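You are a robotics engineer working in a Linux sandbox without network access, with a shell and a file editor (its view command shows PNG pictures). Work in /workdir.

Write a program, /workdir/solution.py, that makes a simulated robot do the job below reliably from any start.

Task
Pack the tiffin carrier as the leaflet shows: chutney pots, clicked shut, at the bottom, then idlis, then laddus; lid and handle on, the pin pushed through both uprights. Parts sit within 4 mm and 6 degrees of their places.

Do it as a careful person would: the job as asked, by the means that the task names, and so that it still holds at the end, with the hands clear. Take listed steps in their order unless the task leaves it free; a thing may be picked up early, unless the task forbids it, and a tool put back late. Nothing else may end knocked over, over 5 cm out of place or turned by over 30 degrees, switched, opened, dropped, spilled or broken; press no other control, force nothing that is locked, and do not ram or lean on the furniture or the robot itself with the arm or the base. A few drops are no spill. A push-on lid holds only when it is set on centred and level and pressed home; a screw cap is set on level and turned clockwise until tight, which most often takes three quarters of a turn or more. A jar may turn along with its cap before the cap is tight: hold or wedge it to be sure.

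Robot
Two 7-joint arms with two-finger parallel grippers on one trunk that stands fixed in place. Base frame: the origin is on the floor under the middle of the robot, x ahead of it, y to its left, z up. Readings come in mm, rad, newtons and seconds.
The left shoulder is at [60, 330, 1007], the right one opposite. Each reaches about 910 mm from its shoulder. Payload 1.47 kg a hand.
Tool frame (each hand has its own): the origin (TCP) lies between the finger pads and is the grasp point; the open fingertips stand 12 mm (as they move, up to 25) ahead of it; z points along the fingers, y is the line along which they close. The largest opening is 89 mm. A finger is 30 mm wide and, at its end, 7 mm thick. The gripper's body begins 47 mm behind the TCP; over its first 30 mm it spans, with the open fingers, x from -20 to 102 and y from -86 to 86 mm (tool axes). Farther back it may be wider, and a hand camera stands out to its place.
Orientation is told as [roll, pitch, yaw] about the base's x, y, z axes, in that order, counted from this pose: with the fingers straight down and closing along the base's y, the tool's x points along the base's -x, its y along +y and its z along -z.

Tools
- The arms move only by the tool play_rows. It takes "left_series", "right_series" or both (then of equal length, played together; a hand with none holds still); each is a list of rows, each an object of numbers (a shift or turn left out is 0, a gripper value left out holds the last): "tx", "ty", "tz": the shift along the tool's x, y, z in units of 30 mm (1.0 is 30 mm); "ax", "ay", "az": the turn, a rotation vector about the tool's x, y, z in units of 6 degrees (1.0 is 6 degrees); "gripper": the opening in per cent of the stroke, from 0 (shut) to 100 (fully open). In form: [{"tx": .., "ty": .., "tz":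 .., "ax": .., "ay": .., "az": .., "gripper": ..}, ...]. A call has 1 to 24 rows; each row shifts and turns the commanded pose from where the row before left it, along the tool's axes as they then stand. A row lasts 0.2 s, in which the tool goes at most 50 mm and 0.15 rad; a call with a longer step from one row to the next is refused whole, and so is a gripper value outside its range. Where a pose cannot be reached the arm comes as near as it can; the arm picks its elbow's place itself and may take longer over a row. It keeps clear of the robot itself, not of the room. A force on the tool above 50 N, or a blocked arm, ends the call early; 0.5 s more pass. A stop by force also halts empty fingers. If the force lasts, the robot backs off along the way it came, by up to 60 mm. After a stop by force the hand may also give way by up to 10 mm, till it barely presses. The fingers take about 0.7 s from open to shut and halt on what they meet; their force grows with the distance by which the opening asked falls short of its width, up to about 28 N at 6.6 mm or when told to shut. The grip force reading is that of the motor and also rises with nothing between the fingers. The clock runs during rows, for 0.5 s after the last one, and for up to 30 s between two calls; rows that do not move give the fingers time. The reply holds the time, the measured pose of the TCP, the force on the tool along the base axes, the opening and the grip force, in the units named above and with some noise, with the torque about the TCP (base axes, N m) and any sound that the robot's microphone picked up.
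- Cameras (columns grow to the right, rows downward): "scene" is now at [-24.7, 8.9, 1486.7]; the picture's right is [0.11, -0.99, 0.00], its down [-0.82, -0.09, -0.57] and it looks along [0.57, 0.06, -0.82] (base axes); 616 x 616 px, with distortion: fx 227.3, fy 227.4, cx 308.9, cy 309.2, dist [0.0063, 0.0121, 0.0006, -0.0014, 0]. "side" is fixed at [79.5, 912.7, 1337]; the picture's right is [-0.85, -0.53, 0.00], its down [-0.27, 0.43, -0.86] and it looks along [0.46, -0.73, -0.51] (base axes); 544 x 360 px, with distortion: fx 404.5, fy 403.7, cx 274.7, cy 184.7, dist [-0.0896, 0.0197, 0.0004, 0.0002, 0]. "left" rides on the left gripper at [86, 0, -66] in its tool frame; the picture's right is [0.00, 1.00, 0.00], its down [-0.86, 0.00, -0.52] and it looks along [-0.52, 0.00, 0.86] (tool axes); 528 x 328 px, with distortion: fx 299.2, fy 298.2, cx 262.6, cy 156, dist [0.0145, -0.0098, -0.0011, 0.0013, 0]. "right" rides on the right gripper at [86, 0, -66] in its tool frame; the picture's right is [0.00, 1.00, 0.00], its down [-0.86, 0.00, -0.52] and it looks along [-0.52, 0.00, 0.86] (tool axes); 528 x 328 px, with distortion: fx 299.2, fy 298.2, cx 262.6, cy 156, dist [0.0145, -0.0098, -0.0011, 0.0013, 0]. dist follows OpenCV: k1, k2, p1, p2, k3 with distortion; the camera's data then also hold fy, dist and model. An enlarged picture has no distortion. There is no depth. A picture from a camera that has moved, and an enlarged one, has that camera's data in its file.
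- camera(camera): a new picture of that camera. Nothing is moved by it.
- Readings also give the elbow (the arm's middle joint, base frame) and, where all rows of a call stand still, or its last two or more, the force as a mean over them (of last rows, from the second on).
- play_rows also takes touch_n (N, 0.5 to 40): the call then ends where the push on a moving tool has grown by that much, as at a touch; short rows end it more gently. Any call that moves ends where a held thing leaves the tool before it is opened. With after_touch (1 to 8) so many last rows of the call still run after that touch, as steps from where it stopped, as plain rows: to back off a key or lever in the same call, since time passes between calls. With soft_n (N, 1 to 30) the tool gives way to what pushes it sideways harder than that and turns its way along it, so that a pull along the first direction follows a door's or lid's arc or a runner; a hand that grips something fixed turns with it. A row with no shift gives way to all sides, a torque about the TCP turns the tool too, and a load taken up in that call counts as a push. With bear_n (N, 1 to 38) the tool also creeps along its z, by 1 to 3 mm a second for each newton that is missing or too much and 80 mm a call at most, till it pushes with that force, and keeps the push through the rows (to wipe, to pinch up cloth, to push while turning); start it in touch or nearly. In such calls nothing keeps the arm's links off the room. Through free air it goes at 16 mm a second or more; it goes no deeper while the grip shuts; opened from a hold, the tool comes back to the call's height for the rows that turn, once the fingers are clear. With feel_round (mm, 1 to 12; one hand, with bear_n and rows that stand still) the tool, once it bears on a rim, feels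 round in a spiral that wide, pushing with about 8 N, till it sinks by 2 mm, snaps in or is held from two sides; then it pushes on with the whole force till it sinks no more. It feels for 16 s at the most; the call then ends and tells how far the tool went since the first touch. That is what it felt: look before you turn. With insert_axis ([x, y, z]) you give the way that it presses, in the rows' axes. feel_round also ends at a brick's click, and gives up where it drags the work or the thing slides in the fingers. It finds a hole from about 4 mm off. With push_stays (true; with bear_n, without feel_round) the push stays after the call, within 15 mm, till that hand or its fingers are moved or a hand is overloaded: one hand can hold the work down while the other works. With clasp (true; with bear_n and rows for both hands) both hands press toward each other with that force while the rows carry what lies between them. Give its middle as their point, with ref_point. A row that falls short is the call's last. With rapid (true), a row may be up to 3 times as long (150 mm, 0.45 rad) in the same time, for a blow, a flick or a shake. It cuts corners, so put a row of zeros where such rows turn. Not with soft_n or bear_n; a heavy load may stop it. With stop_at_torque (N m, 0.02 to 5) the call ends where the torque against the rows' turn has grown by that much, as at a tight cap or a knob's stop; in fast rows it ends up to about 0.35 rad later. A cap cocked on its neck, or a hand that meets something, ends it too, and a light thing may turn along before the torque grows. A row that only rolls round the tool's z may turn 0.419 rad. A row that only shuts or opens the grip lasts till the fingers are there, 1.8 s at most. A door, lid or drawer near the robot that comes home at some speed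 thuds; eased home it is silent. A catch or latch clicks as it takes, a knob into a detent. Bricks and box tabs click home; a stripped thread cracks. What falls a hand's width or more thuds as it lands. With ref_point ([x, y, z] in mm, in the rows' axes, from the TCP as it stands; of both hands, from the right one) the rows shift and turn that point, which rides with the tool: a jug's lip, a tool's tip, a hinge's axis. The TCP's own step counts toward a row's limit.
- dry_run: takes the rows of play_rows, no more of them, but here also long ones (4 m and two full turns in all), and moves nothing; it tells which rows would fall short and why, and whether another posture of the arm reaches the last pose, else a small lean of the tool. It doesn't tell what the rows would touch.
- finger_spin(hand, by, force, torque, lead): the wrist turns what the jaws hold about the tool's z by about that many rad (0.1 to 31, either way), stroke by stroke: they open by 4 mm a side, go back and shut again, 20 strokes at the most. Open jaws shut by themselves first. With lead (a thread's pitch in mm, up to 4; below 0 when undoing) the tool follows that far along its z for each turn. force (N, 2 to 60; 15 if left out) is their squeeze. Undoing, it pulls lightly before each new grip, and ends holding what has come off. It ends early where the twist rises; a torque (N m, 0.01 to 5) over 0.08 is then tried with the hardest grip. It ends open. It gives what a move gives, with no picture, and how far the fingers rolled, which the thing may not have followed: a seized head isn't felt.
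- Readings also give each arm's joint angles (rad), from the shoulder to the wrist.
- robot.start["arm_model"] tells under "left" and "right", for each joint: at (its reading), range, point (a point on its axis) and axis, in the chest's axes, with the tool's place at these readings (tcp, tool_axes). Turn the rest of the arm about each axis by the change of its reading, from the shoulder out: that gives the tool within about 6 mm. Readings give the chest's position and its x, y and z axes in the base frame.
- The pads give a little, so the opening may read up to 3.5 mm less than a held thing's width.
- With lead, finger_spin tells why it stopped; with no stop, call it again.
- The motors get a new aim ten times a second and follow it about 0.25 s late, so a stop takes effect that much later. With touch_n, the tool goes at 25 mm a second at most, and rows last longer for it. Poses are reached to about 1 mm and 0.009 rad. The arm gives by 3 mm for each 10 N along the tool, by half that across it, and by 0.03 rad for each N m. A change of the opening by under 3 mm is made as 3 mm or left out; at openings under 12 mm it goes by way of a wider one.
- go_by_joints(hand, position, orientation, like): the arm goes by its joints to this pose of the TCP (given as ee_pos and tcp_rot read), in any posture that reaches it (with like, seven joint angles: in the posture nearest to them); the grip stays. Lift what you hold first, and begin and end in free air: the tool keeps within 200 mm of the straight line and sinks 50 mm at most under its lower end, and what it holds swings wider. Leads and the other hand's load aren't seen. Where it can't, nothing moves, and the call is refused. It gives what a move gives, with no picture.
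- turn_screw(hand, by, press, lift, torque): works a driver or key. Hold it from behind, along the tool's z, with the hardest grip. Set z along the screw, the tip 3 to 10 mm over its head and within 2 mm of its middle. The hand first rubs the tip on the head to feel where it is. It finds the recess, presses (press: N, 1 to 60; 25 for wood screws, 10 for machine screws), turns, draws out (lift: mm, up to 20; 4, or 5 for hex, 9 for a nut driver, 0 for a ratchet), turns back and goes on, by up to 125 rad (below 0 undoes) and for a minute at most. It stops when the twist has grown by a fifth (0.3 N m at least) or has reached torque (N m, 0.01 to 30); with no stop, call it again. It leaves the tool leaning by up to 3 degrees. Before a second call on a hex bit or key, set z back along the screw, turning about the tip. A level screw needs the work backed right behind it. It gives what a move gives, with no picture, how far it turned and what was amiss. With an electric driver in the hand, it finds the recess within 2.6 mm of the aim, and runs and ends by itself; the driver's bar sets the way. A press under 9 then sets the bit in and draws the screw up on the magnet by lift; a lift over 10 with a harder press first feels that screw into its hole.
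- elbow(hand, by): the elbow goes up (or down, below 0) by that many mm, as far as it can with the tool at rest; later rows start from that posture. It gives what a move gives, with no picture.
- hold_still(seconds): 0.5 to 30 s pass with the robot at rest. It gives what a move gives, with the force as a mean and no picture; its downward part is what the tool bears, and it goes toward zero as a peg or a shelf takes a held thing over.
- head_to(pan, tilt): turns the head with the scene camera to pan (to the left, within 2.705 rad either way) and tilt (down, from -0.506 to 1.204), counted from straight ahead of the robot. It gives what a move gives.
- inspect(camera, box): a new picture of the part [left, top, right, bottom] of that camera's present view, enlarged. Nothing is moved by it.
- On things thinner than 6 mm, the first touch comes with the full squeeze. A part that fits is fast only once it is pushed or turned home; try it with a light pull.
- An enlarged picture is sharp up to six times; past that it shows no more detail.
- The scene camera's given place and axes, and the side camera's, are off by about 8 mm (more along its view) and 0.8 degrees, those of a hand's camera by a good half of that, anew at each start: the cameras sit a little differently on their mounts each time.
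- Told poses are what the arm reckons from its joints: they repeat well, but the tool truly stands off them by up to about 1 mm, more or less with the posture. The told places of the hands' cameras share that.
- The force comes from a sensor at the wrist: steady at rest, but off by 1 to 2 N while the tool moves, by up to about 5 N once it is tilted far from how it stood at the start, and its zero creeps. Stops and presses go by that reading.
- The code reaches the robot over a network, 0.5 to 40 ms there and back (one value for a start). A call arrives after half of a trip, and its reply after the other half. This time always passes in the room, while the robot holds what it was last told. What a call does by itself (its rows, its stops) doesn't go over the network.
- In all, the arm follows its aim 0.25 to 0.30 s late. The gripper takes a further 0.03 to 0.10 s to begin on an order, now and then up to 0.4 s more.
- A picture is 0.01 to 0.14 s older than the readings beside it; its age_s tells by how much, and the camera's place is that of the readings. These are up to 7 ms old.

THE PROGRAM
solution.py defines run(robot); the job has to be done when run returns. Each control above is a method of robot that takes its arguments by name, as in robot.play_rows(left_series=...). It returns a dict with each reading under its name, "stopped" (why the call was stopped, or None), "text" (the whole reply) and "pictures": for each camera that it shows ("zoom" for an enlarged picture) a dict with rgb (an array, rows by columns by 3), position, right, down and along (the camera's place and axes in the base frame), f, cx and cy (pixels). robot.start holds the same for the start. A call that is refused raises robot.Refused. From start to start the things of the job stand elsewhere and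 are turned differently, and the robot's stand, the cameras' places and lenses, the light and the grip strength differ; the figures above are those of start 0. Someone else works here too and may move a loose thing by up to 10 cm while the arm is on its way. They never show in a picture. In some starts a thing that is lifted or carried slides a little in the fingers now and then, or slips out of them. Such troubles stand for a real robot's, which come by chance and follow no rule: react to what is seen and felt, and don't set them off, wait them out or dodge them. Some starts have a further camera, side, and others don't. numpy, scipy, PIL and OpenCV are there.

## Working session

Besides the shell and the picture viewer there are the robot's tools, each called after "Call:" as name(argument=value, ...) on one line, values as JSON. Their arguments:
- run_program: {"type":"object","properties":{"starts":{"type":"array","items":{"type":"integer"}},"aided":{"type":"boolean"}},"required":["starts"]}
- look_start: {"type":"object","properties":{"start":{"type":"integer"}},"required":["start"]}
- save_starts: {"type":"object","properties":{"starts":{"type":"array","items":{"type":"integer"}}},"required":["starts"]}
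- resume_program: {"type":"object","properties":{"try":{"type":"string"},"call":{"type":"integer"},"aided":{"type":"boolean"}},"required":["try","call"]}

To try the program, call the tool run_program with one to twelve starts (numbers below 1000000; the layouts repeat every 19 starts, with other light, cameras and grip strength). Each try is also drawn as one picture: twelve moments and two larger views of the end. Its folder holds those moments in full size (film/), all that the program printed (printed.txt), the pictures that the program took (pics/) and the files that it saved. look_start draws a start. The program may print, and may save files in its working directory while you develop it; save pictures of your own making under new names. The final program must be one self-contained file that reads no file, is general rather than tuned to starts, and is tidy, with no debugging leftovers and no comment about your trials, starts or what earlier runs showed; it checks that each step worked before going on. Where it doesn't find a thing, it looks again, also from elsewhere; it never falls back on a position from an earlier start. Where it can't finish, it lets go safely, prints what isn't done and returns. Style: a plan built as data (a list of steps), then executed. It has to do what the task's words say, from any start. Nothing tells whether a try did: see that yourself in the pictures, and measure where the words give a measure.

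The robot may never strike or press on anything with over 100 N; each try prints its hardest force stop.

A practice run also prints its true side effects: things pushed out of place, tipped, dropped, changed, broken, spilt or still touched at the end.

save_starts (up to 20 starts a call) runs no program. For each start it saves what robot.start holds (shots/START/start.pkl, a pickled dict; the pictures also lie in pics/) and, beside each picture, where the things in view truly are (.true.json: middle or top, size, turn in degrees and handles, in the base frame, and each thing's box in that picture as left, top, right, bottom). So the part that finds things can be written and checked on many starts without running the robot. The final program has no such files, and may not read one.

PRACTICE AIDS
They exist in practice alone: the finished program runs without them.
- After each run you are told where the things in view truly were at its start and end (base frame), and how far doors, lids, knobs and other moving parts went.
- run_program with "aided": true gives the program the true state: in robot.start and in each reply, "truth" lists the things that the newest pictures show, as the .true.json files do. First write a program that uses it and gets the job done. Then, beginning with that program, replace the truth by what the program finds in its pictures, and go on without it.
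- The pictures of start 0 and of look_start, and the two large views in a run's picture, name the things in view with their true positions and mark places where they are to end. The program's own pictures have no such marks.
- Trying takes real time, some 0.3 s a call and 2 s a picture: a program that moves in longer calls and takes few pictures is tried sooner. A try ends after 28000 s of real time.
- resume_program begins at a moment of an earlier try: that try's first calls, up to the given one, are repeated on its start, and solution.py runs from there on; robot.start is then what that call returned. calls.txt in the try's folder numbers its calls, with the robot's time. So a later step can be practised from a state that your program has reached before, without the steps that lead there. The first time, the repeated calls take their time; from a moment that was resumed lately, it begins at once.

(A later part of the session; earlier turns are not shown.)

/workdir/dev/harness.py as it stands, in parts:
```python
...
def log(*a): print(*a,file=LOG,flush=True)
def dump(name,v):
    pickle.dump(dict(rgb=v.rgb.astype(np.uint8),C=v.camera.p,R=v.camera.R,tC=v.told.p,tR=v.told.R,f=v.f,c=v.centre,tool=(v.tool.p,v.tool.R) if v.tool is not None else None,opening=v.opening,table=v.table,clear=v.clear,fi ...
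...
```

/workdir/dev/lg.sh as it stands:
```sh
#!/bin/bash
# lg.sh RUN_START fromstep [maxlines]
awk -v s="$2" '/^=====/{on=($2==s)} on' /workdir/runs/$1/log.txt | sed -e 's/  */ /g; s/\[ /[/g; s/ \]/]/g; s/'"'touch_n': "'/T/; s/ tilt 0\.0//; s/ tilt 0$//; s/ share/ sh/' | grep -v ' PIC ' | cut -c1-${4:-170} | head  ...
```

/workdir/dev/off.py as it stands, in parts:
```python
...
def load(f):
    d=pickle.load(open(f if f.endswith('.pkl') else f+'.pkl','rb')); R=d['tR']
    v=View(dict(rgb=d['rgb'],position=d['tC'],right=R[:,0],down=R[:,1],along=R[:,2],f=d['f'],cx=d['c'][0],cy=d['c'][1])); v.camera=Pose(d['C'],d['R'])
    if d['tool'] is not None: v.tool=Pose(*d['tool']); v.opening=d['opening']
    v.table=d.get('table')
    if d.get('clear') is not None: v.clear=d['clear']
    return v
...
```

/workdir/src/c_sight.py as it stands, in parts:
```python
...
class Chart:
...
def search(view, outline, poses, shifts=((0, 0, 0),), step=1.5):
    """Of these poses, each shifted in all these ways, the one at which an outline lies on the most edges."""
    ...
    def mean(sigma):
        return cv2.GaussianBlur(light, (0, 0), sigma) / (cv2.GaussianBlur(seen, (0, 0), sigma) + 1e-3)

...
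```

```bash
cd /workdir; for r in 050_start71 051_start71 042_start58 050_start63 051_start74 050_start75 050_start57; do echo $r; grep -iE 'check (put tin 1|pack pot|click on)' runs/$r/log.txt | sed -e 's/  */ /g; s/\[ /[/g' | awk '{k=$2" "$3" "$4" "$5; sub(/seen/,"",k); a[k]=$0} END{for(k in a) print a[k]}' | sort -k3 ; done
```

```text
050_start71
 CHECK click on cap 1 seen [-1.2 -1.3 0. ] TRUE [-0.5 -3.5 -25. ] yaw 76.0 tilt 0 
 check pack pot 1 seen [0.7 -0.2 0. ] TRUE [1.4 0.5 0. ] yaw 82.0 tilt 0 
 check pack pot 2 seen [0.7 -0.1 0. ] TRUE [-0.9 0.1 0. ] yaw 49.0 tilt 0 
 check pack pot 3 seen [1.5 1.3 0. ] TRUE [3. 2.1 0. ] yaw 60.0 tilt 0 
 CHECK put tin 1 in the frame seen [-1.6 -0.2 -0. ] TRUE [-1. 1. 0.] yaw 0.0 tilt 0 
051_start71
 check click on cap 1 seen [-0.2 -1.8 0. ] TRUE [-0.6 -1. -25. ] yaw 81.0 tilt 0 
 check click on cap 2 seen [-0. 0.3 0. ] TRUE [0.9 0.9 -25. ] yaw 50.0 tilt 0 
 CHECK click on cap 3 seen [-0.1 0.9 0. ] TRUE [0.4 0. -25. ] yaw 60.0 tilt 0 
 check pack pot 1 seen [0.8 0.1 0. ] TRUE [0.4 1. 0. ] yaw 81.0 tilt 0 
 check pack pot 2 seen [2. -0.4 0. ] TRUE [3. -1.5 0. ] yaw 49.0 tilt 0 
 check pack pot 3 seen [1.7 1.1 0. ] TRUE [0.4 0. 0. ] yaw 60.0 tilt 0 
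 CHECK put tin 1 in the frame seen [-1.4 -0.3 0. ] TRUE [-1. 0. 0.] yaw -1.0 tilt 0 
042_start58
 check click on cap 1 seen [1.2 -1. 0. ] TRUE [1.3 -2.1 -25. ] yaw -28.0 tilt 0 
 check click on cap 2 seen [-2.5 -1.6 0. ] TRUE [-3.2 -1.2 -25. ] yaw -13.0 tilt 0 
 CHECK click on cap 3 seen [1.5 1.5 0. ] TRUE [2.1 2.1 -25. ] yaw 72.0 tilt 0 
 check pack pot 1 seen [1.9 -0.7 0. ] TRUE [1.4 -0.5 0. ] yaw -26.0 tilt 0 
 check pack pot 2 seen [-1.1 -0.9 0. ] TRUE [-3.2 -0.7 0. ] yaw -13.0 tilt 0 
 check pack pot 3 seen [0.4 2.4 0. ] TRUE [0.7 3.1 0. ] yaw 72.0 tilt 0 
 CHECK put tin 1 in the frame seen [-0.3 -0.4 0. ] TRUE [-1. -1. 0.] yaw 1.0 tilt 0 
050_start63
 check click on cap 1 seen [0. -2. 0.] TRUE [0.6 -2.4 -25. ] yaw -36.0 tilt 0 
 check click on cap 2 seen [0.9 1.9 0. ] TRUE [-0.5 2. -25. ] yaw 62.0 tilt 0 
 CHECK click on cap 3 seen [0.3 1.8 0. ] TRUE [1.8 1.3 -25. ] yaw 2.0 tilt 0 
 check pack pot 1 seen [1. -0.7 0. ] TRUE [1.6 -2.4 0. ] yaw -37.0 tilt 0 
 check pack pot 2 seen [1.5 0.5 0. ] TRUE [-0.5 -0.2 0. ] yaw 62.0 tilt 0 
 check pack pot 3 seen [2.3 1.7 0. ] TRUE [2.6 1.8 0. ] yaw 2.0 tilt 0 
 CHECK put tin 1 in the frame seen [0.5 0.2 0. ] TRUE [0.9 1.1 0. ] yaw -1.0 tilt 0 
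051_start74
 check click on cap 1 seen [1.3 0.2 0. ] TRUE [2.4 1.6 -25. ] yaw -78.0 tilt 0 
 check click on cap 2 seen [0.1 -1.4 0. ] TRUE [1.2 -2.2 -25. ] yaw -9.0 tilt 0 
 CHECK click on cap 3 seen [-1.6 0.6 0. ] TRUE [-3.2 0.7 -25. ] yaw 26.0 tilt 0 
 check pack pot 1 seen [0.8 0.5 0. ] TRUE [1.4 0.5 0. ] yaw -78.0 tilt 0 
 check pack pot 2 seen [0.1 -1. 0. ] TRUE [1.2 -2.2 0. ] yaw -9.0 tilt 0 
 check pack pot 3 seen [-0.1 0.4 0. ] TRUE [-1.8 0.4 0. ] yaw 25.0 tilt 0 
 CHECK put tin 1 in the frame seen [-1.1 0.7 0. ] TRUE [-1. -0. 0.] yaw 0.0 tilt 0 
050_start75
 check click on cap 1 seen [0.3 -0.5 0. ] TRUE [-0.3 -2.5 -25. ] yaw 57.0 tilt 0 
 check click on cap 2 seen [-0.5 1.2 0. ] TRUE [-1.9 2.5 -25. ] yaw -42.0 tilt 0 
 CHECK click on cap 3 seen [-0.3 0.8 0. ] TRUE [2.8 0.7 -25. ] yaw -19.0 tilt 0 
 check pack pot 1 seen [0.6 -0. 0. ] TRUE [-0.3 -2.5 0. ] yaw 55.0 tilt 0 
 check pack pot 2 seen [-0. 0. 0.] TRUE [-1.4 1.2 0. ] yaw -43.0 tilt 0 
 check pack pot 3 seen [0. 1. 0.] TRUE [2. 0.2 0. ] yaw -19.0 tilt 0 
 CHECK put tin 1 in the frame seen [1. -1. 0.] TRUE [1.1 -0.9 0. ] yaw 0.0 tilt 0 
050_start57
 check click on cap 1 seen [-0.5 1.2 0. ] TRUE [0.4 3. -25. ] yaw -3.0 tilt 0 
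 check click on cap 2 seen [-0.3 -1.5 0. ] TRUE [1.6 -1.9 -25. ] yaw -66.0 tilt 0 
 CHECK click on cap 3 seen [-0.7 1.3 0. ] TRUE [-0.9 0.4 -25. ] yaw 41.0 tilt 0 
 check pack pot 1 seen [0.5 1.5 0. ] TRUE [0.4 2. 0. ] yaw -1.0 tilt 0 
 check pack pot 2 seen [1.2 -0.8 0. ] TRUE [2.1 -1. 0. ] yaw -66.0 tilt 0 
 check pack pot 3 seen [0.7 0.8 0. ] TRUE [-1.3 -1. 0. ] yaw 41.0 tilt 0 
 CHECK put tin 1 in the frame seen [-1.1 0.2 0. ] TRUE [-1. 0. 0.] yaw -0.0 tilt 0 
```

```bash
cd /workdir; sed -n 1,120p src/b_shapes.py; ls shots/0 shots/0/pics; python3 -c "
import json
d=json.load(open('shots/0/pics/000_scene.true.json'))
print(d.keys() if isinstance(d,dict) else type(d))
print(json.dumps(d)[:1500])"
```

```text
# ---------------------------------------------------------------- the parts

TIN_OUTER, TIN_INNER, TIN_HEIGHT, TIN_FLOOR, TIN_PITCH = 58.5, 55.7, 48.0, 4.0, 44.0
FRAME_DISC, FRAME_FLOOR, FRAME_HEIGHT = 60.0, 4.0, 180.0
UPRIGHT, UPRIGHT_THICKNESS, HOLE_HEIGHT = 62.0, 3.0, 162.5
POT_RADIUS, POT_HEIGHT, CAP_RADIUS, CAP_HEIGHT = 22.0, 30.0, 24.85, 9.0
LID_RADIUS, KNOB_RADIUS, LID_HEIGHT = 58.7, 24.0, 19.0
BAR_HEIGHT, BAR_RADIUS = 50.0, 9.2
PIN_KNOB, PIN_TIP = 12.0, 162.0                # along the pin from the middle of its knob
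LADDU_RADIUS, LADDU_HEIGHT = 19.0, 35.0
TRAY, TRAY_FLOOR, WALL_HEIGHT = np.array([121.0, 76.0, 12.0]), 4.0, 420.0
LEAFLET = np.array([150.0, 211.0, 260.0])      # how far it leans back, half its width, its height


def stroke(*corners, weight=1.0, spacing=1.5):
    """Outline samples along straight lines; each row is a point, a direction and a weight."""
    corners = np.array(corners, float)
    lines = np.diff(corners, axis=0)
    lengths = np.linalg.norm(lines, axis=1)
    counts = np.maximum(np.round(lengths / spacing), 1).astype(int)
    line = np.repeat(np.arange(len(lines)), counts)
    share = (np.arange(len(line)) - (np.cumsum(counts) - counts)[line] + 0.5) / counts[line]
    return np.column_stack([corners[line] + share[:, None] * lines[line], unit(lines)[line], weight * (lengths / counts)[line]])


def circle(radius, z, spacing=2.0):
    angles = np.linspace(0, 2 * np.pi, max(12, int(2 * np.pi * radius / spacing)), endpoint=False)
    return np.column_stack([radius * np.cos(angles), radius * np.sin(angles), np.full_like(angles, z)])


def ring(radius, z, weight=1.0):
    points = circle(radius, z)
    return np.column_stack([points, np.cross(UP, points) / radius, np.full(len(points), 2.0 * weight)])


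def facing(samples, eye, sign=1):
    """The samples on that side of a round thing which faces the eye (or, with sign -1, faces away)."""
    flat = samples[:, :2]
    return samples[sign * np.sum(flat * (eye[:2] - flat), 1) > 0]


def beside_drum(samples, eye, radius, top):
    """The samples that an upright drum about the origin does not hide."""
    points = samples[:, :3]
    way = (eye - points)[:, :2] * np.clip((top - points[:, 2:]) / np.maximum(eye[2] - points[:, 2:], 1e-3), 0, 1)
    along = np.clip(-np.sum(points[:, :2] * way, 1) / (np.sum(way ** 2, 1) + 1e-9), 0, 1)
    return samples[(np.linalg.norm(points[:, :2] + along[:, None] * way, axis=1) > radius) | (points[:, 2] > top)]


def through_mouth(samples, eye, radius, top):
    """The samples that are seen through the round mouth of a vessel."""
    points = samples[:, :3]
    crossing = points + (eye - points) * (top - points[:, 2:]) / (eye[2] - points[:, 2:])
    return samples[np.linalg.norm(crossing[:, :2], axis=1) < radius]


def contour(cloud, eye, weight=1.0):
    """The silhouette of a convex solid."""
    ahead = unit(cloud.mean(0) - eye)
    right = unit(np.cross(ahead, np.eye(3)[np.abs(ahead).argmin()]))
    rays = cloud - eye
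    flat = 1e3 * np.column_stack([rays @ right, rays @ np.cross(ahead, right)]) / (rays @ ahead)[:, None]
    order = cv2.convexHull(flat.astype(np.float32), returnPoints=False).ravel()
    return stroke(*cloud[np.append(order, order[0])], weight=weight)


def slab(corners, thickness, eye, weight=1.0):
    """The visible edges of a convex plate; thickness is the vector from one face to the other."""
    front, thickness = np.array(corners, float), np.array(thickness, float)
    edges = np.roll(front, -1, 0) - front
    outward = np.cross(edges, thickness)
    outward *= np.sign(np.sum(outward * (front - front.mean(0)), 1))[:, None]
    side_seen = np.sum(outward * (eye - front), 1) > 0
    rows = []
    for face, normal in ((front, -thickness), (front + thickness, thickness)):
        face_seen = normal @ (eye - face[0]) > 0
        rows += [stroke(a, a + edge, weight=weight) for a, edge, seen in zip(face, edges, side_seen) if seen or face_seen]
    return np.vstack(rows + [stroke(a, a + thickness, weight=weight)
                             for a, seen in zip(front, side_seen | np.roll(side_seen, 1)) if seen])


def drum(radius, bottom, top, spacing=4.0):
    """Points on the wall of an upright drum."""
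    return np.vstack([circle(radius, z, spacing) for z in np.linspace(bottom, top, int((top - bottom) / spacing) + 2)])


def roller(radius, first, last, z=0.0):
    """Points on the wall of a drum that lies along x."""
    return drum(radius, first, last, 2.5)[:, ::-1] + z * UP


def block(low, high, spacing=4.0):
    """Points that fill a box."""
    axes = [np.linspace(a, b, int(abs(b - a) / spacing) + 2) for a, b in zip(low, high)]
    return np.stack(np.meshgrid(*axes), -1).reshape(-1, 3)


def bun(radius, height, fullness):
    """Points on a round piece of food."""
    levels = [circle(1.0, np.sin(a), 0.17) * [np.cos(a) ** fullness, np.cos(a) ** fullness, 1]
              for a in np.linspace(-1.5, 1.5, 19)]
    return np.vstack(levels) * [radius, radius, height / 2] + height / 2 * UP


def lathe(*profile):
    """Points on a round thing whose profile runs through these radii and heights."""
    corners = np.array(profile, float)
    between = np.vstack([corners, (corners[1:] + corners[:-1]) / 2])
    return np.vstack([circle(radius, z, 3.0) for radius, z in between])


def rounded_rectangle(half_x, half_y, radius, z):
    angles = np.radians(np.arange(7.5, 360, 15))
    arcs = np.column_stack([np.cos(angles), np.sin(angles)])
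    flat = np.sign(arcs) * [half_x - radius, half_y - radius] + radius * arcs
    return np.column_stack([flat, np.full(len(flat), z)])


def rim_outline(eye):
    return np.vstack([ring(TIN_OUTER - 0.3, TIN_HEIGHT), facing(ring(TIN_INNER - 0.2, TIN_HEIGHT, 0.7), eye),
shots/0:
pics
start.pkl

shots/0/pics:
000_left.json
000_left.png
000_left.true.json
000_right.json
000_right.png
000_right.true.json
000_scene.json
000_scene.png
000_scene.true.json
000_side.json
000_side.png
000_side.true.json
dict_keys(['time_s', 'things'])
{"time_s": 0.0, "things": [{"name": "tiffin carrier frame", "centre": [632.0, 66.0, 830.0], "size": [127.0, 120.0, 180.0], "yaw": -94.0, "tilt": 0, "foot_top_z": [740.0, 920.0], "box": [300, 246, 334, 291]}, {"name": "tiffin tin", "centre": [727.0, 236.0, 764.0], "size": [134.0, 118.0, 48.0], "yaw": -114.0, "tilt": 0, "foot_top_z": [740.0, 788.0], "box": [269, 245, 294, 271]}, {"name": "tiffin tin", "centre": [700.0, 453.0, 764.0], "size": [134.0, 118.0, 48.0], "yaw": -94.0, "tilt": 0, "foot_top_z": [740.0, 788.0], "box": [217, 250, 248, 271]}, {"name": "tiffin tin", "centre": [532.0, 516.0, 764.0], "size": [134.0, 118.0, 48.0], "yaw": 103.0, "tilt": 0, "foot_top_z": [740.0, 788.0], "box": [186, 270, 222, 298]}, {"name": "green chutney pot", "centre": [510.0, 304.0, 755.0], "size": [44.0, 44.0, 30.0], "yaw": 73.0, "tilt": 0, "foot_top_z": [740.0, 770.0], "box": [249, 289, 260, 301]}, {"name": "small idli", "centre": [739.0, -88.0, 755.0], "size": [48.0, 46.0, 22.0], "yaw": -74.0, "tilt": 0, "foot_top_z": [744.0, 766.0], "box": [347, 260, 357, 268]}, {"name": "boondi laddu", "centre": [670.0, -113.0, 761.0], "size": [38.0, 36.0, 34.0], "yaw": -74.0, "tilt": 0, "foot_top_z": [744.0, 778.0], "box": [353, 270, 362, 279]}, {"name": "green chutney pot", "centre":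 [536.0, 184.0, 755.0], "size": [44.0, 44.0, 30.0], "yaw": 71.0, "tilt": 0, "foot_top_z": [740.0, 770.0], "box": [279, 287, 290, 299]}, {"name": "small idli", "centre": [760.0, -162.0, 755.0], "size": [48.0, 46.0, 22.0], "y
```

```bash
cd /workdir; dev/lg.sh 050_start71 6 70 190; dev/lg.sh 050_start71 2 50 190
```

```text
===== 6 click on cap 1 try 0 call 166 t 251.6 cpu 26
 plan cap [307. 106.9 740.] ('right', array([122.4, 0. , 0.]), array([178.9, 0. , 0.]), np.float64(6.7)) 1.9 s
167 play l 11 t 256.5 [380.4 341. 1199.1] [-120.3 0. -0.1] F [0.7 0.5 0.] w 88.4 0.1 E-11,358,1295 
168 play r 15 t 260.0 [305.4 110.4 959.] [122.3 0. -0.2] F [-0.2 0.1 0.4] w 64.0 0.0 E129,-268,1290 
169 play r 6 t 261.8 [304.7 109.8 818.8] [122.4 0. -0.1] F [-0.2 0. 0.1] w 64.0 0.0 E187,-239,1260 
170 hold [0.3, 0.3, -0.1] 0.1 [-0.2, -0.2, 0.1] 0.0 
 fit cap [307.5 106.6 740.] yaw 77.4 d [0.5 -0.3 0.] sup 0.98 sh 1.00 
 fit cap [307.5 106.6 740.] yaw 77.4 d [-0. 0.2 0.] sup 0.98 sh 1.00 
172 play r 10 {T4.0} t 266.2 [305.9 109.5 763.8] [122.4 0. 0.] F [-0.1 0.1 -0.1] w 64.0 0.0 E210,-219,1239 
 short 0.1
173 play r 2 t 268.3 [306. 109.5 763.7] [122.4 0. 0.] F [0. 0.1 0.2] w 49.6 27.9 E210,-219,1239 
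174 play r 5 t 269.9 [305.9 109.9 819.2] [122.4 0. 0.] F [0. 0.3 -0.1] w 49.6 27.7 E185,-238,1261 
175 play r 6 t 271.6 [305.8 109.1 957.9] [122.4 0. 0.] F [-0.1 0.5 -0.2] w 49.6 28.3 E129,-268,1290 
176 play r 10 t 274.2 [553.7 89.3 957.] [179. 0.2 0.] F [-0.1 0.2 -0.2] w 49.6 27.6 E270,-231,1191 
177 hold [0.3, -0.1, -0.3] 0.1 [-0.1, 0.3, 0.0] 27.5 
 held cap moved [0.3 -0. 0.] turn [0. -0. 0.] sure 0.83 WAS 
179 hold [0.4, 0.0, 0.0] 0.1 [0.0, 0.3, -0.2] 27.3 
 fit rim [527.1 89.1 744.] yaw 88.9 d [0.9 -0.9 0.] sup 0.91 sh 0.79 ERR tin [0.1 -0.9 -0.] -0
 fit rim [527.1 89.1 744.] yaw 88.9 d [-0.1 0. 0.] sup 0.91 sh 0.79 ERR tin [0.1 -0.9 -0.] -0
 fit upright [526.3 88. 740.] yaw -90.9 d [-0.1 -0.2 0.] sup 0.78 sh 0.95 ERR frame [0.3 -1. -0.] 0
181 play r 5 t 278.2 [554.3 88.2 851.7] [178.9 -0.2 -0.1] F [0.3 0.3 -0.1] w 49.6 28.3 E290,-236,1171 
182 hold [0.2, 0.0, 0.0] 0.0 [0.1, 0.4, 0.2] 27.5 
 held cap moved [-0. 0. 0.] turn [-0. 0. 0.] sure 0.83 WAS 
184 hold [0.2, 0.2, -0.3] 0.0 [0.0, 0.2, 0.0] 28.2 
 fit rim [527.2 88.9 744.] yaw 89.1 d [0.1 -0.2 0.] sup 0.90 sh 0.66 ERR tin [0.2 -1.1 -0.] 0
 fit rim [527.2 88.9 744.] yaw 89.1 d [0.1 -0.2 0.] sup 0.90 sh 0.66 ERR tin [0.2 -1.1 -0.] 0
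 fit upright [526.3 87.7 740.] yaw -90.9 d [-0.1 -0. 0.] sup 0.65 sh 0.14 ERR frame [0.3 -1.3 -0.] 0
186 hold [0.3, 0.3, -0.2] 0.0 [0.1, 0.0, 0.1] 27.7 
 fit pot [556.9 87.7 748.] yaw 148.9 d [-0.6 -0.5 0.] sup 0.84 sh 0.46 ERR pot [-0.1 -1.3 -0.] -22
 fit pot [556.9 87.7 748.] yaw 148.9 d [-0.1 0. 0.] sup 0.84 sh 0.46 ERR pot [-0.1 -1.3 -0.] -22
188 play r 1 t 282.6 [550.8 87.1 846.7] [178.9 -0.2 -0.1] F [-0.3 0.1 0.] w 49.6 27.6 E289,-238,1173 
189 play r 14 {T4.0} t 285.9 [554.3 88.1 797.5] [179.3 0. -0.1] F [0. 0.6 0.8] w 49.6 27.1 E298,-231,1154 ['stopped in row 12 ']
 short 0.8
190 play r 4 t 287.3 [553.3 87.8 797.4] [179.2 0.3 -0.3] F [0.8 0.6 6.1] w 49.6 28.3 E299,-233,1155 
191 play r 4 t 288.6 [553.1 87.6 797.2] [179.3 0.6 -0.5] F [0.6 1. 11.7] w 49.6 27.8 E297,-235,1158 
192 play r 4 t 290.0 [553.1 87.6 797.1] [179.3 0.6 -0.6] F [-0.5 0.1 14.5] w 49.6 28.2 E298,-233,1158 
193 play r 4 t 291.4 [552.9 87.5 797.] [179.3 0.8 -0.7] F [0.4 0.7 16.6] w 49.6 28.1 E297,-234,1159 
194 play r 4 t 292.7 [552.6 87.3 796.6] [179.2 1. -0.8] F [1.6 1.2 17.6] w 49.6 28.2 E298,-236,1159 
195 play r 4 t 294.1 [552.1 87.2 794.6] [179.3 1. -0.8] F [1.2 1. 18.2] w 49.6 28.5 E298,-236,1159 
196 play r 4 t 295.4 [552.2 87.2 792.2] [179.4 0.9 -0.9] F [0.5 1.7 17.6] w 49.6 27.3 E299,-236,1157 
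197 play r 7 t 297.4 [553.6 88. 793.] [179.3 0. 0.] F [-0.2 0.1 0.4] w 49.6 26.8 E300,-230,1152 
198 play r 2 t 298.5 [553.6 88. 793.] [179.3 0. -0.1] F [0. 0.4 0.1] w 53.6 0.0 E300,-230,1152 
199 play r 5 t 300.1 [553.9 88.2 848.4] [179.2 0. -0.1] F [-0.1 0.2 0.2] w 53.6 0.1 E288,-235,1173 
200 play r 1 t 301.4 [556.7 87.7 860.8] [179.2 0. 0.] F [-0.1 0.2 0.1] w 0.0 22.4 E285,-234,1174 
201 play r 14 {T4.0} t 305.2 [557. 88.5 807.] [179.2 0. 0.] F [-0.1 0.3 0.9] w 0.0 22.6 E298,-232,1155 ['heard: snap', 'stopped in row 13 ']
 short 0.8
202 play r 4 t 306.5 [556.3 87.6 807.] [179.2 0.3 -0.3] F [0.9 0.4 6.] w 0.0 22.0 E298,-234,1158 
203 play r 4 t 307.9 [556.1 87.4 806.8] [179.2 0.5 -0.6] F [0.7 0.9 12.4] w 0.0 22.0 E298,-234,1159 
204 play r 4 t 309.2 [556.1 87.5 806.7] [179.2 0.5 -0.6] F [0. 0.3 15.3] w 0.0 21.6 E298,-234,1159 
205 play r 4 t 310.6 [555.9 87.5 806.7] [179.1 0.6 -0.7] F [0.5 -0.1 17.7] w 0.0 21.7 E296,-235,1160 
206 play r 4 t 311.9 [555.6 87.4 806.6] [179.1 0.8 -0.9] F [1.1 0.6 19.7] w 0.0 22.3 E296,-235,1161 
207 play r 4 t 313.3 [555.5 87.4 806.6] [179.1 0.8 -0.9] F [0.5 0.1 21.3] w 0.0 21.6 E296,-235,1161 
208 play r 4 t 314.6 [555.5 87.3 806.5] [179.2 0.8 -1.] F [-0.2 0.5 23.7] w 0.0 22.0 E297,-237,1161 
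209 play r 4 t 316.0 [555.4 87.1 806.5] [179.1 0.9 -1.2] F [0.4 1. 25.8] w 0.0 22.1 E297,-237,1162 
210 play r 4 t 317.3 [555.4 87.2 806.4] [179.1 0.9 -1.2] F [-0.4 0.2 28.7] w 0.0 22.5 E297,-237,1162 
211 play r 4 t 318.7 [555.2 87.1 806.4] [179.1 1.1 -1.4] F [0.6 1.1 30.6] w 0.0 22.0 E297,-238,1161 
212 play r 7 t 320.6 [555.8 87.5 806.9] [179.2 0. 0.] F [0. 0.3 1.4] w 0.0 22.0 E297,-232,1157 
213 play r 5 t 322.2 [555.9 87.6 862.5] [179.2 0. -0.1] F [-0.2 0.3 0.3] w 0.0 22.6 E286,-234,1176 
214 play r 5 t 323.8 [556.4 87.8 958.5] [179.2 0. -0.1] F [0.2 0.1 0.3] w 0.0 23.0 E271,-230,1190 
215 play r 5 t 325.3 [517.8 87.1 1023.2] [-179.7 20. 0.1] F [-0.4 -0.2 0.] w 88.8 0.2 E193,-262,1265 
216 hold [0.4, 0.1, -0.1] 0.0 [-0.4, -0.1, -0.1] 0.0 
 fit rim [526.6 88.4 744.] yaw 89.1 d [-0.6 -0.5 0.] sup 0.99 sh 1.00 ERR tin [0.6 -1.6 -0.] 1
 fit rim [526.6 88.4 744.] yaw 89.1 d [-0.1 0. 0.] sup 0.99 sh 1.00 ERR tin [0.6 -1.6 -0.] 1
 fit upright [526.5 87.5 740.] yaw -90.9 d [-0. 0.2 0.] sup 0.73 sh 1.00 ERR frame [0.5 -1.5 -0.] 0
 fit pot [512.1 115. 748.] yaw 28.9 d [-0.3 -0.4 0.] sup 0.79 sh 0.99 ERR pot [0.1 -2. -0.] 71
 fit pot [512.1 115. 748.] yaw 28.9 d [0.3 0.1 0.] sup 0.79 sh 0.99 ERR pot [0.1 -2. -0.] 71
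 check pack pot 2 seen [0.7 -0.3 0.] TRUE [1.7 -1.3 0.] yaw 49.0 tilt 0 
 fit pot [511.6 61.2 748.] yaw 134.2 d [-0. -0.7 0.] sup 0.73 sh 0.99 ERR pot [0.6 -1.8 -0.] -14
 fit pot [511.6 61.2 748.] yaw 134.2 d [-0. -0.2 0.] sup 0.72 sh 0.99 ERR pot [0.6 -1.8 -0.] -14
 check pack pot 3 seen [1.4 1.1 0.] TRUE [0.4 0.5 0.] yaw 59.0 tilt 0 
===== 2 put tin 1 in the frame try 0 call 64 t 96.9 cpu 15
 plan tin [576. 342.6 740.] ('left', array([-103.3, 0. , 0.]), array([-95.8, 0. , 0.]), np.float64(1.3)) 0.2 s
65 play l 14 t 100.7 [581.8 82.4 982.7] [-95.9 0. -0.2] F [-0.1 0.1 -0.7] w 59.9 0.0 E208,287,1260 
66 hold [0.1, 0.1, -0.4] 0.1 [-0.2, -0.1, -0.2] 0.1 
 fit disc [527.3 88.1 740.] yaw -90.2 d [1.1 -0.4 0.] sup 0.84 sh 1.00 ERR frame [0.3 -0.9 -0.] -0
 fit disc [527.3 88.1 740.] yaw -90.2 d [-0.4 1.1 0.] sup 0.84 sh 1.00 ERR frame [0.3 -0.9 -0.] -0
 fit upright [527.3 88.1 740.] yaw -90.3 d [0. 0. 0.] sup 0.72 sh 0.82 ERR frame [0.3 -0.9 -0.] -0
68 play l 9 t 105.0 [630.9 328.9 958.] [-103.4 0. -0.1] F [0.3 -0.1 -0.4] w 26.6 0.1 E210,347,1263 
69 play l 5 t 106.6 [630.9 329.1 843.8] [-103.3 0. -0.1] F [0.2 0.2 0.] w 26.6 0.0 E240,350,1243 
70 hold [0.2, 0.0, -0.3] 0.0 [-0.1, 0.2, -0.2] 0.1 
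 fit rim [576.2 342.6 740.] yaw 82.3 d [0.1 0. 0.] sup 0.36 sh 0.89 ERR tin [-1.8 -0.4 -0.] 1
 fit rim [577.8 343.5 740.] yaw 82.3 d [0.2 -0.2 0.] sup 0.90 sh 0.90 ERR tin [-0.2 0.5 -0.] 1
 fit tin [577.8 343.3 740.] yaw 80.8 d [-0. -0.1 0.] sup 0.77 sh 0.92 ERR tin [-0.2 0.3 -0.] -0
72 play l 10 {T4.0} t 111.8 [631.9 329.9 789.] [-105. 0. -0.1] F [0.1 0.2 -0.3] w 26.6 0.0 E260,353,1225 
 short 0.4
73 play l 2 t 113.1 [631.9 330. 788.9] [-105.1 0. -0.1] F [0.5 0.5 -0.3] w 5.5 26.6 E261,353,1224 
74 play l 5 t 114.7 [631.9 329.4 844.5] [-105. 0. 0.] F [0.3 0.2 -1.7] w 5.5 27.5 E239,350,1243 
75 play l 6 t 116.4 [632.1 328.4 981.8] [-105. 0. -0.1] F [0.4 0.1 -1.8] w 5.5 26.6 E207,343,1264 
76 play l 9 t 118.8 [583.6 82.7 981.6] [-96.6 0.1 -0.1] F [0.4 0.2 -1.] w 5.5 27.6 E211,287,1259 
77 hold [0.4, 0.2, -1.6] 27.2 [0.0, 0.0, -0.1] 0.0 
 held tin moved [-1.4 0.8 -0.5] turn [0.5 1. -0.7] sure 0.51 ERR tin [0.2 -0.2 0.] 2 tilt 0 WAS tin [-0.8 -1.5 0.5] 2
79 hold [0.3, 0.5, -1.3] 27.6 [0.2, 0.0, -0.2] 0.1 
 fit disc [526.7 88.2 740.] yaw -90.3 d [-0.6 0.1 0.] sup 0.86 sh 0.63 ERR frame [-0.3 -0.8 -0.] -0
 fit disc [526.7 88.2 740.] yaw -90.3 d [-1.1 0.6 0.] sup 0.86 sh 0.63 ERR frame [-0.3 -0.8 -0.] -0
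 fit upright [526.7 88.2 740.] yaw -90.3 d [0. 0. 0.] sup 0.69 sh 0.49 ERR frame [-0.3 -0.8 -0.] -0
81 play l 1 t 122.0 [583.2 84. 981.5] [-95.3 -0.8 -0.6] F [0.3 0.1 -1.4] w 5.5 27.2 E210,287,1260 
82 play l 24 {T4.0} t 131.1 [582.2 84.4 793.3] [-95.3 -0.7 -0.6] F [0.1 0.4 0.5] w 5.5 27.3 E261,278,1221 ['stopped in row 24 ']
 short 0.4
83 play l 2 t 132.2 [582.2 84.4 793.3] [-95.3 -0.7 -0.6] F [0.1 0.3 0.2] w 21.8 0.1 E261,278,1221 
84 play l 5 t 133.8 [581.5 83.9 848.4] [-95.3 -0.7 -0.6] F [0.2 0.1 -0.3] w 21.8 0.0 E239,284,1238 
85 play l 5 t 135.4 [582.1 84.5 958.7] [-95.3 -0.7 -0.6] F [-0.2 0.3 0.1] w 21.8 0.1 E211,288,1259 
86 play l 5 t 136.9 [526.3 81.2 1023.7] [-100.3 19.9 0.] F [-1. 0.5 -1.] w 88.8 0.0 E180,266,1272 
87 hold [-0.6, -0.4, -1.3] 0.1 [-0.2, 0.0, -0.1] 0.1 
 fit rim [526.4 90.3 744.] yaw 89.9 d [-0.1 1.2 0.] sup 0.95 sh 1.00 ERR tin [-0.6 0.3 -0.] 1
 fit rim [526.4 90.3 744.] yaw 89.9 d [-1.6 1.1 0.] sup 0.95 sh 1.00 ERR tin [-0.6 0.3 -0.] 1
 fit upright [526.5 88.7 740.] yaw -91.1 d [-0.2 -0.6 0.] sup 0.70 sh 1.00 ERR frame [0.5 -0.3 -0.] -0
 fit lug [526.4 90.3 744.] yaw 88.9 d [0. 0. 0.] sup 0.58 sh 0.54 ERR tin [-0.6 0.3 -0.] -0
 fit lug [526.4 90.3 744.] yaw 88.9 d [0. 0. 0.] sup 0.58 sh 0.54 ERR tin [-0.6 0.3 -0.] -0
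 CHECK put tin 1 in the frame seen [-1.6 -0.2 -0.] TRUE [-1. 1. 0.] yaw 0.0 tilt 0 
```

```bash
cd /workdir; for s in 6 7 8 9 10; do dev/lg.sh 050_start71 $s 200 190 | grep -E '=====|fit rim|fit upright|CHECK|check|TROUB|snap|short' | uniq | cut -c1-130; done
```

```text
===== 6 click on cap 1 try 0 call 166 t 251.6 cpu 26
 short 0.1
 fit rim [527.1 89.1 744.] yaw 88.9 d [0.9 -0.9 0.] sup 0.91 sh 0.79 ERR tin [0.1 -0.9 -0.] -0
 fit rim [527.1 89.1 744.] yaw 88.9 d [-0.1 0. 0.] sup 0.91 sh 0.79 ERR tin [0.1 -0.9 -0.] -0
 fit upright [526.3 88. 740.] yaw -90.9 d [-0.1 -0.2 0.] sup 0.78 sh 0.95 ERR frame [0.3 -1. -0.] 0
 fit rim [527.2 88.9 744.] yaw 89.1 d [0.1 -0.2 0.] sup 0.90 sh 0.66 ERR tin [0.2 -1.1 -0.] 0
 fit upright [526.3 87.7 740.] yaw -90.9 d [-0.1 -0. 0.] sup 0.65 sh 0.14 ERR frame [0.3 -1.3 -0.] 0
 short 0.8
201 play r 14 {T4.0} t 305.2 [557. 88.5 807.] [179.2 0. 0.] F [-0.1 0.3 0.9] w 0.0 22.6 E298,-232,1155 ['heard: snap', 'stopped in
 short 0.8
 fit rim [526.6 88.4 744.] yaw 89.1 d [-0.6 -0.5 0.] sup 0.99 sh 1.00 ERR tin [0.6 -1.6 -0.] 1
 fit rim [526.6 88.4 744.] yaw 89.1 d [-0.1 0. 0.] sup 0.99 sh 1.00 ERR tin [0.6 -1.6 -0.] 1
 fit upright [526.5 87.5 740.] yaw -90.9 d [-0. 0.2 0.] sup 0.73 sh 1.00 ERR frame [0.5 -1.5 -0.] 0
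 check pack pot 2 seen [0.7 -0.3 0.] TRUE [1.7 -1.3 0.] yaw 49.0 tilt 0 
 check pack pot 3 seen [1.4 1.1 0.] TRUE [0.4 0.5 0.] yaw 59.0 tilt 0 
 CHECK click on cap 1 seen [-0.1 -1.1 0.] TRUE [0.4 -0.5 -25.] yaw 81.0 tilt 0 
!!! TROUBLE the cap is not seen to sit in its place
===== 6 click on cap 1 try 1 call 217 t 326.4 cpu 29
 fit rim [525.3 89.6 744.] yaw 89.1 d [-1.3 1.2 0.] sup 0.97 sh 0.33 ERR tin [-0.7 -0.4 -0.] 1
 fit rim [525.3 89.6 744.] yaw 89.1 d [0.5 -0. 0.] sup 0.97 sh 0.33 ERR tin [-0.7 -0.4 -0.] 1
 fit upright [526.2 88.5 740.] yaw -90.6 d [0.6 -0. 0.] sup 0.55 sh 0.33 ERR frame [0.2 -0.5 -0.] 0
 fit rim [525.6 89.7 744.] yaw 89.4 d [0.3 0.2 0.] sup 0.99 sh 1.00 ERR tin [-0.4 -0.3 -0.] 1
 fit rim [525.6 89.7 744.] yaw 89.4 d [-0.2 0.2 0.] sup 0.99 sh 1.00 ERR tin [-0.4 -0.3 -0.] 1
 fit upright [525.6 88.7 740.] yaw -91.2 d [0. -0. 0.] sup 0.63 sh 1.00 ERR frame [-0.4 -0.3 -0.] -0
 check pack pot 2 seen [0.7 -0.3 0.] TRUE [1.7 -1.3 0.] yaw 49.0 tilt 0 
 check pack pot 3 seen [1.5 1.2 0.] TRUE [0.4 0.5 0.] yaw 59.0 tilt 0 
 CHECK click on cap 1 seen [-0.1 -1.1 0.] TRUE [0.4 -0.5 -25.] yaw 81.0 tilt 0 
 short 0.1
 fit rim [527.1 88.5 744.] yaw 88.8 d [1.5 -1.2 0.] sup 0.91 sh 0.82 ERR tin [1.1 -1.5 -0.] -0
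 fit rim [527.1 88.5 744.] yaw 88.8 d [-0.5 -0.2 0.] sup 0.91 sh 0.82 ERR tin [1.1 -1.5 -0.] -0
 fit upright [527.3 87.6 740.] yaw -90.8 d [-0.1 0.1 0.] sup 0.67 sh 1.00 ERR frame [1.3 -1.4 -0.] 0
 fit rim [527.2 88.7 744.] yaw 89.2 d [0.1 0.1 0.] sup 0.90 sh 0.66 ERR tin [1.2 -1.3 -0.] 0
 fit upright [527.5 87.6 740.] yaw -90.8 d [0. -0.1 0.] sup 0.79 sh 0.18 ERR frame [1.5 -1.4 -0.] 0
 short 0.1
 short 0.9
 fit rim [526.5 87.9 744.] yaw 89.2 d [-0.7 -0.8 0.] sup 0.99 sh 1.00 ERR tin [-0.5 -1.1 -0.] 1
 fit rim [526.5 87.9 744.] yaw 89.2 d [-0.2 0.2 0.] sup 0.99 sh 1.00 ERR tin [-0.5 -1.1 -0.] 1
 fit upright [526.5 87.3 740.] yaw -90.9 d [-0. -0.6 0.] sup 0.75 sh 1.00 ERR frame [0.5 -1.7 -0.] 0
 check pack pot 2 seen [0.7 -1.1 0.] TRUE [0.8 -0.8 0.] yaw 49.0 tilt 0 
 check pack pot 3 seen [0.9 0.6 0.] TRUE [1.3 1. 0.] yaw 59.0 tilt 0 
 CHECK click on cap 1 seen [-0.4 -1.1 0.] TRUE [-0.6 -0.5 -25.] yaw 78.0 tilt 0 
!!! TROUBLE the cap is not seen to sit in its place
===== 6 click on cap 1 try 2 call 276 t 418.8 cpu 38
 fit rim [525.4 89. 744.] yaw 89.1 d [-1.1 1.1 0.] sup 0.98 sh 0.33 ERR tin [-1.6 -0. -0.] 1
 fit rim [525.4 89. 744.] yaw 89.1 d [0.1 -0.1 0.] sup 0.98 sh 0.33 ERR tin [-1.6 -0. -0.] 1
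 fit upright [526.2 88.6 740.] yaw -90.8 d [0.4 -0.4 0.] sup 0.55 sh 0.33 ERR frame [0.2 -0.4 -0.] 0
 fit rim [525.9 89.3 744.] yaw 89.2 d [0.4 0.3 0.] sup 0.98 sh 1.00 ERR tin [-1.1 0.3 -0.] 1
 fit rim [525.9 89.3 744.] yaw 89.2 d [0.4 -0.2 0.] sup 0.97 sh 1.00 ERR tin [-1.1 0.3 -0.] 1
 fit upright [525.9 89.1 740.] yaw -91.1 d [-0. -0.2 0.] sup 0.56 sh 1.00 ERR frame [-0.1 0.1 -0.] -0
 check pack pot 2 seen [0.6 -0.6 0.] TRUE [0.8 -0.8 0.] yaw 49.0 tilt 0 
 check pack pot 3 seen [1.5 0.8 0.] TRUE [1.3 1. 0.] yaw 59.0 tilt 0 
 CHECK click on cap 1 seen [-0.8 -0.6 0.] TRUE [-0.6 -0.5 -25.] yaw 78.0 tilt 0 
 short -0.9
```

```bash
cd /workdir; cat > /tmp/s2.py <<'E'
import re,glob,sys,numpy as np,collections
num=lambda s:np.array([float(x) for x in s.split()])
np.set_printoptions(precision=1,suppress=True,linewidth=200)
def R(a): a=np.radians(a); return np.array([[np.cos(a),-np.sin(a)],[np.sin(a),np.cos(a)]])
rows=[]; SH=[]; PL=[]
for f in sorted(sum((glob.glob(f'runs/{a}/log.txt') for a in sys.argv[1:]),[])):
    last={}; rim=up=None; plays={}; pre={}
    for l in open(f):
        if l.startswith('====='): st=int(l.split()[1])
        m=re.search(r'fit rim \[(.*?)\] yaw (\S+)',l)
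        if m: rim=num(m[1])
        m=re.search(r'fit upright \[(.*?)\] yaw (\S+).*sup ([\d.]+) share ([\d.]+)',l)
        if m: up=num(m[1]); yaw=float(m[2])
        m=re.search(r'  plan (\w+) .*\(\'(\w+)\', array\(\[(.*?),.*array\(\[(.*?),',l)
        if m: side,ty=m[2],float(m[4])
        m=re.search(r'(?i)check (pack pot|click on cap) (\d) seen \[(.*?)\] TRUE \[(.*?)\]',l)
        if m and st<=8:
            k=int(m[2]); az=yaw+[90,210,330][k-1]; play=R(-az)@(rim-up)[:2]; seen=num(m[3])[:2]
            if 'CHECK' in l and m[1]=='click on cap' and k in pre and k not in last: SH.append((f[5:16],k,side,ty,R(az)@pre[k],R(az)@seen,pre[k],seen))
            if m[1]=='pack pot': pre[k]=seen
            else: last[k]=(seen,seen+play,num(m[4])[:2],f[5:16])
            if 'CHECK' in l: plays[st]=R(-yaw)@(rim-up)[:2]
        if re.search('CHECK put tin 1',l): plays[2]=R(-yaw)@(rim-up)[:2]
    rows+=list(last.values())
    if 8 in plays and 2 in plays: PL.append([plays[2],plays.get(5,plays[2]),plays[8]])
a=np.array([r[:3] for r in rows]); print(len(a),'tin-based',a[:,0].mean(0),a[:,0].std(0),'frame-based seen',a[:,1].mean(0),a[:,1].std(0),'true',a[:,2].mean(0),a[:,2].std(0),'seen-true',(a[:,1]-a[:,2]).std(0))
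d=np.linalg.norm(a,axis=2)
for i in np.argsort(-d.max(1))[:14]: print(rows[i][3],a[i].ravel(),d[i])
PL=np.array(PL); print('play sd after tin, pots, caps',PL.std(0),'mean',PL.mean(0),'change',(PL[:,2]-PL[:,0]).std(0))
import pickle; pickle.dump(SH,open('/tmp/sh.pkl','wb'))
for side in('left','right'):
    s=[x for x in SH if x[2]==side]
    if s:
        dd=np.array([x[5]-x[4] for x in s]); dt=np.array([R(-x[3])@(x[5]-x[4]) for x in s]); dr=np.array([x[7]-x[6] for x in s])
        print(side,len(s),'shift base',dd.mean(0),dd.std(0),'tool',dt.mean(0),dt.std(0),'seat',dr.mean(0),dr.std(0))
for k in(1,2,3):
    s=[x for x in SH if x[1]==k]; print(k,'pre',np.mean([x[6] for x in s],0),np.std([x[6] for x in s],0),'post',np.mean([x[7] for x in s],0),np.std([x[7] for x in s],0))
E
python3 /tmp/s2.py '05*' '042*' '041*'
```

```text
88 tin-based [-0.1 -0.2] [0.9 1. ] frame-based seen [-0.1 -0.2] [1.5 1.5] true [ 0.1 -0.1] [1.3 1.3] seen-true [0.7 0.5]
042_start58 [-2.5 -1.6 -4.7 -1.  -3.2 -1.2] [3.  4.8 3.4]
051_start74 [-1.6  0.6 -4.4  0.3 -3.2  0.7] [1.7 4.5 3.3]
042_start58 [1.5 1.5 3.1 3.1 2.1 2.1] [2.1 4.4 3. ]
051_start74 [ 0.1 -1.4  1.8 -3.7  1.2 -2.2] [1.4 4.1 2.5]
041_start41 [-1.4 -0.7 -2.6 -1.2 -3.7 -1.1] [1.6 2.9 3.9]
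051_start74 [1.3 0.2 2.4 2.8 2.4 1.6] [1.3 3.7 2.9]
042_start58 [ 1.2 -1.   1.8 -3.2  1.3 -2.1] [1.6 3.7 2.5]
050_start71 [-1.2 -1.3 -0.2 -2.9 -0.5 -3.5] [1.8 2.9 3.5]
050_start79 [-1.7  0.9 -3.1  1.  -1.8  0.4] [1.9 3.2 1.8]
041_start46 [-1.3 -1.9 -1.5 -2.8 -0.6 -1.7] [2.3 3.2 1.8]
050_start75 [-0.5  1.2 -1.2  2.5 -1.9  2.5] [1.3 2.8 3.1]
050_start57 [-0.5  1.2 -0.8  2.9  0.4  3. ] [1.3 3.  3. ]
041_start46 [2.  0.3 2.9 0.6 2.4 1. ] [2.  3.  2.6]
050_start58 [-1.5 -0.7 -2.6 -1.3 -1.4 -1.2] [1.7 2.9 1.8]
play sd after tin, pots, caps [[1.  0.8]
 [0.9 0.4]
 [1.1 0.6]] mean [[ 0.   0.1]
 [-0.2  0.1]
 [-0.1  0.2]] change [1.  0.9]
left 68 shift base [ 0.2 -0. ] [0.9 1. ] tool [-0.7  0. ] [1.  0.6] seat [-1.  -0.3] [0.8 0.5]
right 20 shift base [-0.2 -0.8] [0.9 0.7] tool [0.1 0.4] [0.9 0.9] seat [-0.8 -0.7] [0.5 0.7]
1 pre [0.9 0.2] [0.5 0.7] post [ 0.3 -0.4] [0.5 0.8]
2 pre [ 0.4 -0.4] [0.8 0.5] post [-0.7 -0.7] [0.7 0.9]
3 pre [0.6 0.8] [0.8 0.6] post [-0.4  0.6] [0.8 0.6]
```

```bash
cd /workdir; cat > /tmp/s3.py <<'E'
import re,glob,sys,numpy as np,collections
num=lambda s:np.array([float(x) for x in s.split()])
np.set_printoptions(precision=2,suppress=True,linewidth=200)
def R(a): a=np.radians(a); return np.array([[np.cos(a),-np.sin(a)],[np.sin(a),np.cos(a)]])
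D=collections.defaultdict(list)
for f in sorted(sum((glob.glob(f'runs/{a}/log.txt') for a in sys.argv[1:]),[])):
    for l in open(f):
        if l.startswith('====='): st=int(l.split()[1]); tr=int(re.search(r'try (\d+)',l)[1])
        m=re.search(r'fit upright \[(.*?)\] yaw (\S+).*sup ([\d.]+) share ([\d.]+)',l)
        if m: yaw=float(m[2])
        m=re.search(r'  plan (\w+) .*\(\'(\w+)\', array\(\[(.*?),.*array\(\[(.*?),(.*?),',l)
        if m: side,ty,lean=m[2],float(m[4]),float(m[5])
        m=re.search(r'CHECK (?:pack|click on) (\w+) (\d) seen \[(.*?)\] TRUE \[(.*?)\]',l)
        if m and tr==0:
            k=int(m[2]); az=yaw+[90,210,330][k-1]; s=R(az)@num(m[3])[:2]; t=R(az)@num(m[4])[:2]
            D[m[1],side].append([*s,*t,*(R(-ty)@s),*(R(-ty)@t),*num(m[3])[:2]])
        m=re.search(r'CHECK put (tin \d|the lid|the handle).* seen \[(.*?)\] TRUE \[(.*?)\]',l)
        if m and tr==0:
            s=R(yaw)@num(m[2])[:2]; t=R(yaw)@num(m[3])[:2]; D[m[1],side].append([*s,*t,*(R(-ty)@s),*(R(-ty)@t),*num(m[2])[:2]])
print('base seen, base true, tool seen, tool true, seat seen')
for k in sorted(D): a=np.array(D[k]); print(k,len(a),'\n   ',a.mean(0),'\n   ',a.std(0))
E
python3 /tmp/s3.py '05*' '042*' '041*'
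```

```text
base seen, base true, tool seen, tool true, seat seen
('cap', 'left') 67 
    [ 0.71 -0.14  0.7  -0.13 -0.56  0.1  -0.44  0.07 -0.29  0.05] 
    [0.75 0.75 1.09 1.45 0.72 0.9  1.38 1.3  0.86 0.91]
('cap', 'right') 19 
    [ 0.41 -0.43  0.57 -0.34 -0.34  0.24 -0.47  0.37 -0.13 -0.84] 
    [0.74 0.86 0.81 1.46 0.47 1.12 0.77 1.5  0.56 0.78]
('idli', 'left') 7 
    [ 1.08 -0.59  1.   -0.34 -0.26  1.   -0.47  0.68  0.36  0.8 ] 
    [1.08 0.79 0.95 0.74 0.64 1.36 0.6  1.23 0.57 1.49]
('idli', 'right') 77 
    [ 0.24  0.25  0.42  0.14 -0.42  0.04 -0.5   0.06 -0.    0.  ] 
    [0.67 0.63 0.74 0.75 0.69 0.56 0.77 0.67 0.8  0.56]
('laddu', 'left') 6 
    [-0.13  0.23 -0.49  0.34  0.27  0.14  0.25  0.13 -0.05  0.03] 
    [0.36 0.71 0.47 0.74 0.31 0.72 0.6  0.83 0.4  0.73]
('laddu', 'right') 80 
    [ 0.03  0.12  0.18  0.24  0.01 -0.03 -0.14 -0.13  0.03 -0.1 ] 
    [0.45 0.53 0.65 0.7  0.56 0.43 0.77 0.61 0.56 0.42]
('pot', 'left') 78 
    [ 0.44 -0.22  0.33 -0.24 -0.04  0.28  0.13  0.17  0.42 -0.12] 
    [0.67 0.88 0.81 1.33 0.91 0.75 1.25 0.98 0.8  0.79]
('pot', 'right') 5 
    [ 0.31  0.29  0.18  0.66 -0.04 -0.42 -0.25 -0.54  0.96 -0.42] 
    [1.13 0.58 0.66 0.71 1.05 0.71 0.68 0.76 0.43 0.71]
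('the handle', 'right') 25 
    [ 0.04  0.02  0.12  0.12  0.14  0.05 -0.52  0.12 -0.02  0.04] 
    [0.37 0.68 0.43 1.03 0.66 0.36 0.9  0.43 0.68 0.36]
('the lid', 'left') 18 
    [ 0.13 -0.15 -0.05  0.06 -0.06  0.02 -0.07  0.19  0.16  0.13] 
    [0.51 0.42 0.62 0.53 0.4  0.56 0.54 0.58 0.42 0.5 ]
('the lid', 'right') 9 
    [ 0.22  0.24  0.22  0.23 -0.23  0.22 -0.22  0.22 -0.23  0.22] 
    [0.52 0.42 0.63 0.41 0.42 0.52 0.42 0.63 0.42 0.52]
('tin 1', 'left') 26 
    [ 0.01 -0.09  0.12 -0.08 -0.41 -0.05 -0.5  -0.01  0.1   0.01] 
    [0.65 0.9  0.7  0.96 0.82 0.63 0.85 0.68 0.9  0.64]
('tin 2', 'left') 28 
    [ 0.1  -0.1   0.25 -0.04 -0.7  -0.12 -0.26 -0.13  0.1   0.1 ] 
    [0.68 0.92 0.58 0.63 0.65 0.63 0.59 0.6  0.92 0.68]
('tin 3', 'left') 27 
    [-0.06  0.03  0.07  0.22 -0.12  0.07  0.07 -0.01 -0.03 -0.06] 
    [0.36 0.68 0.6  0.79 0.65 0.4  0.85 0.56 0.68 0.36]
```

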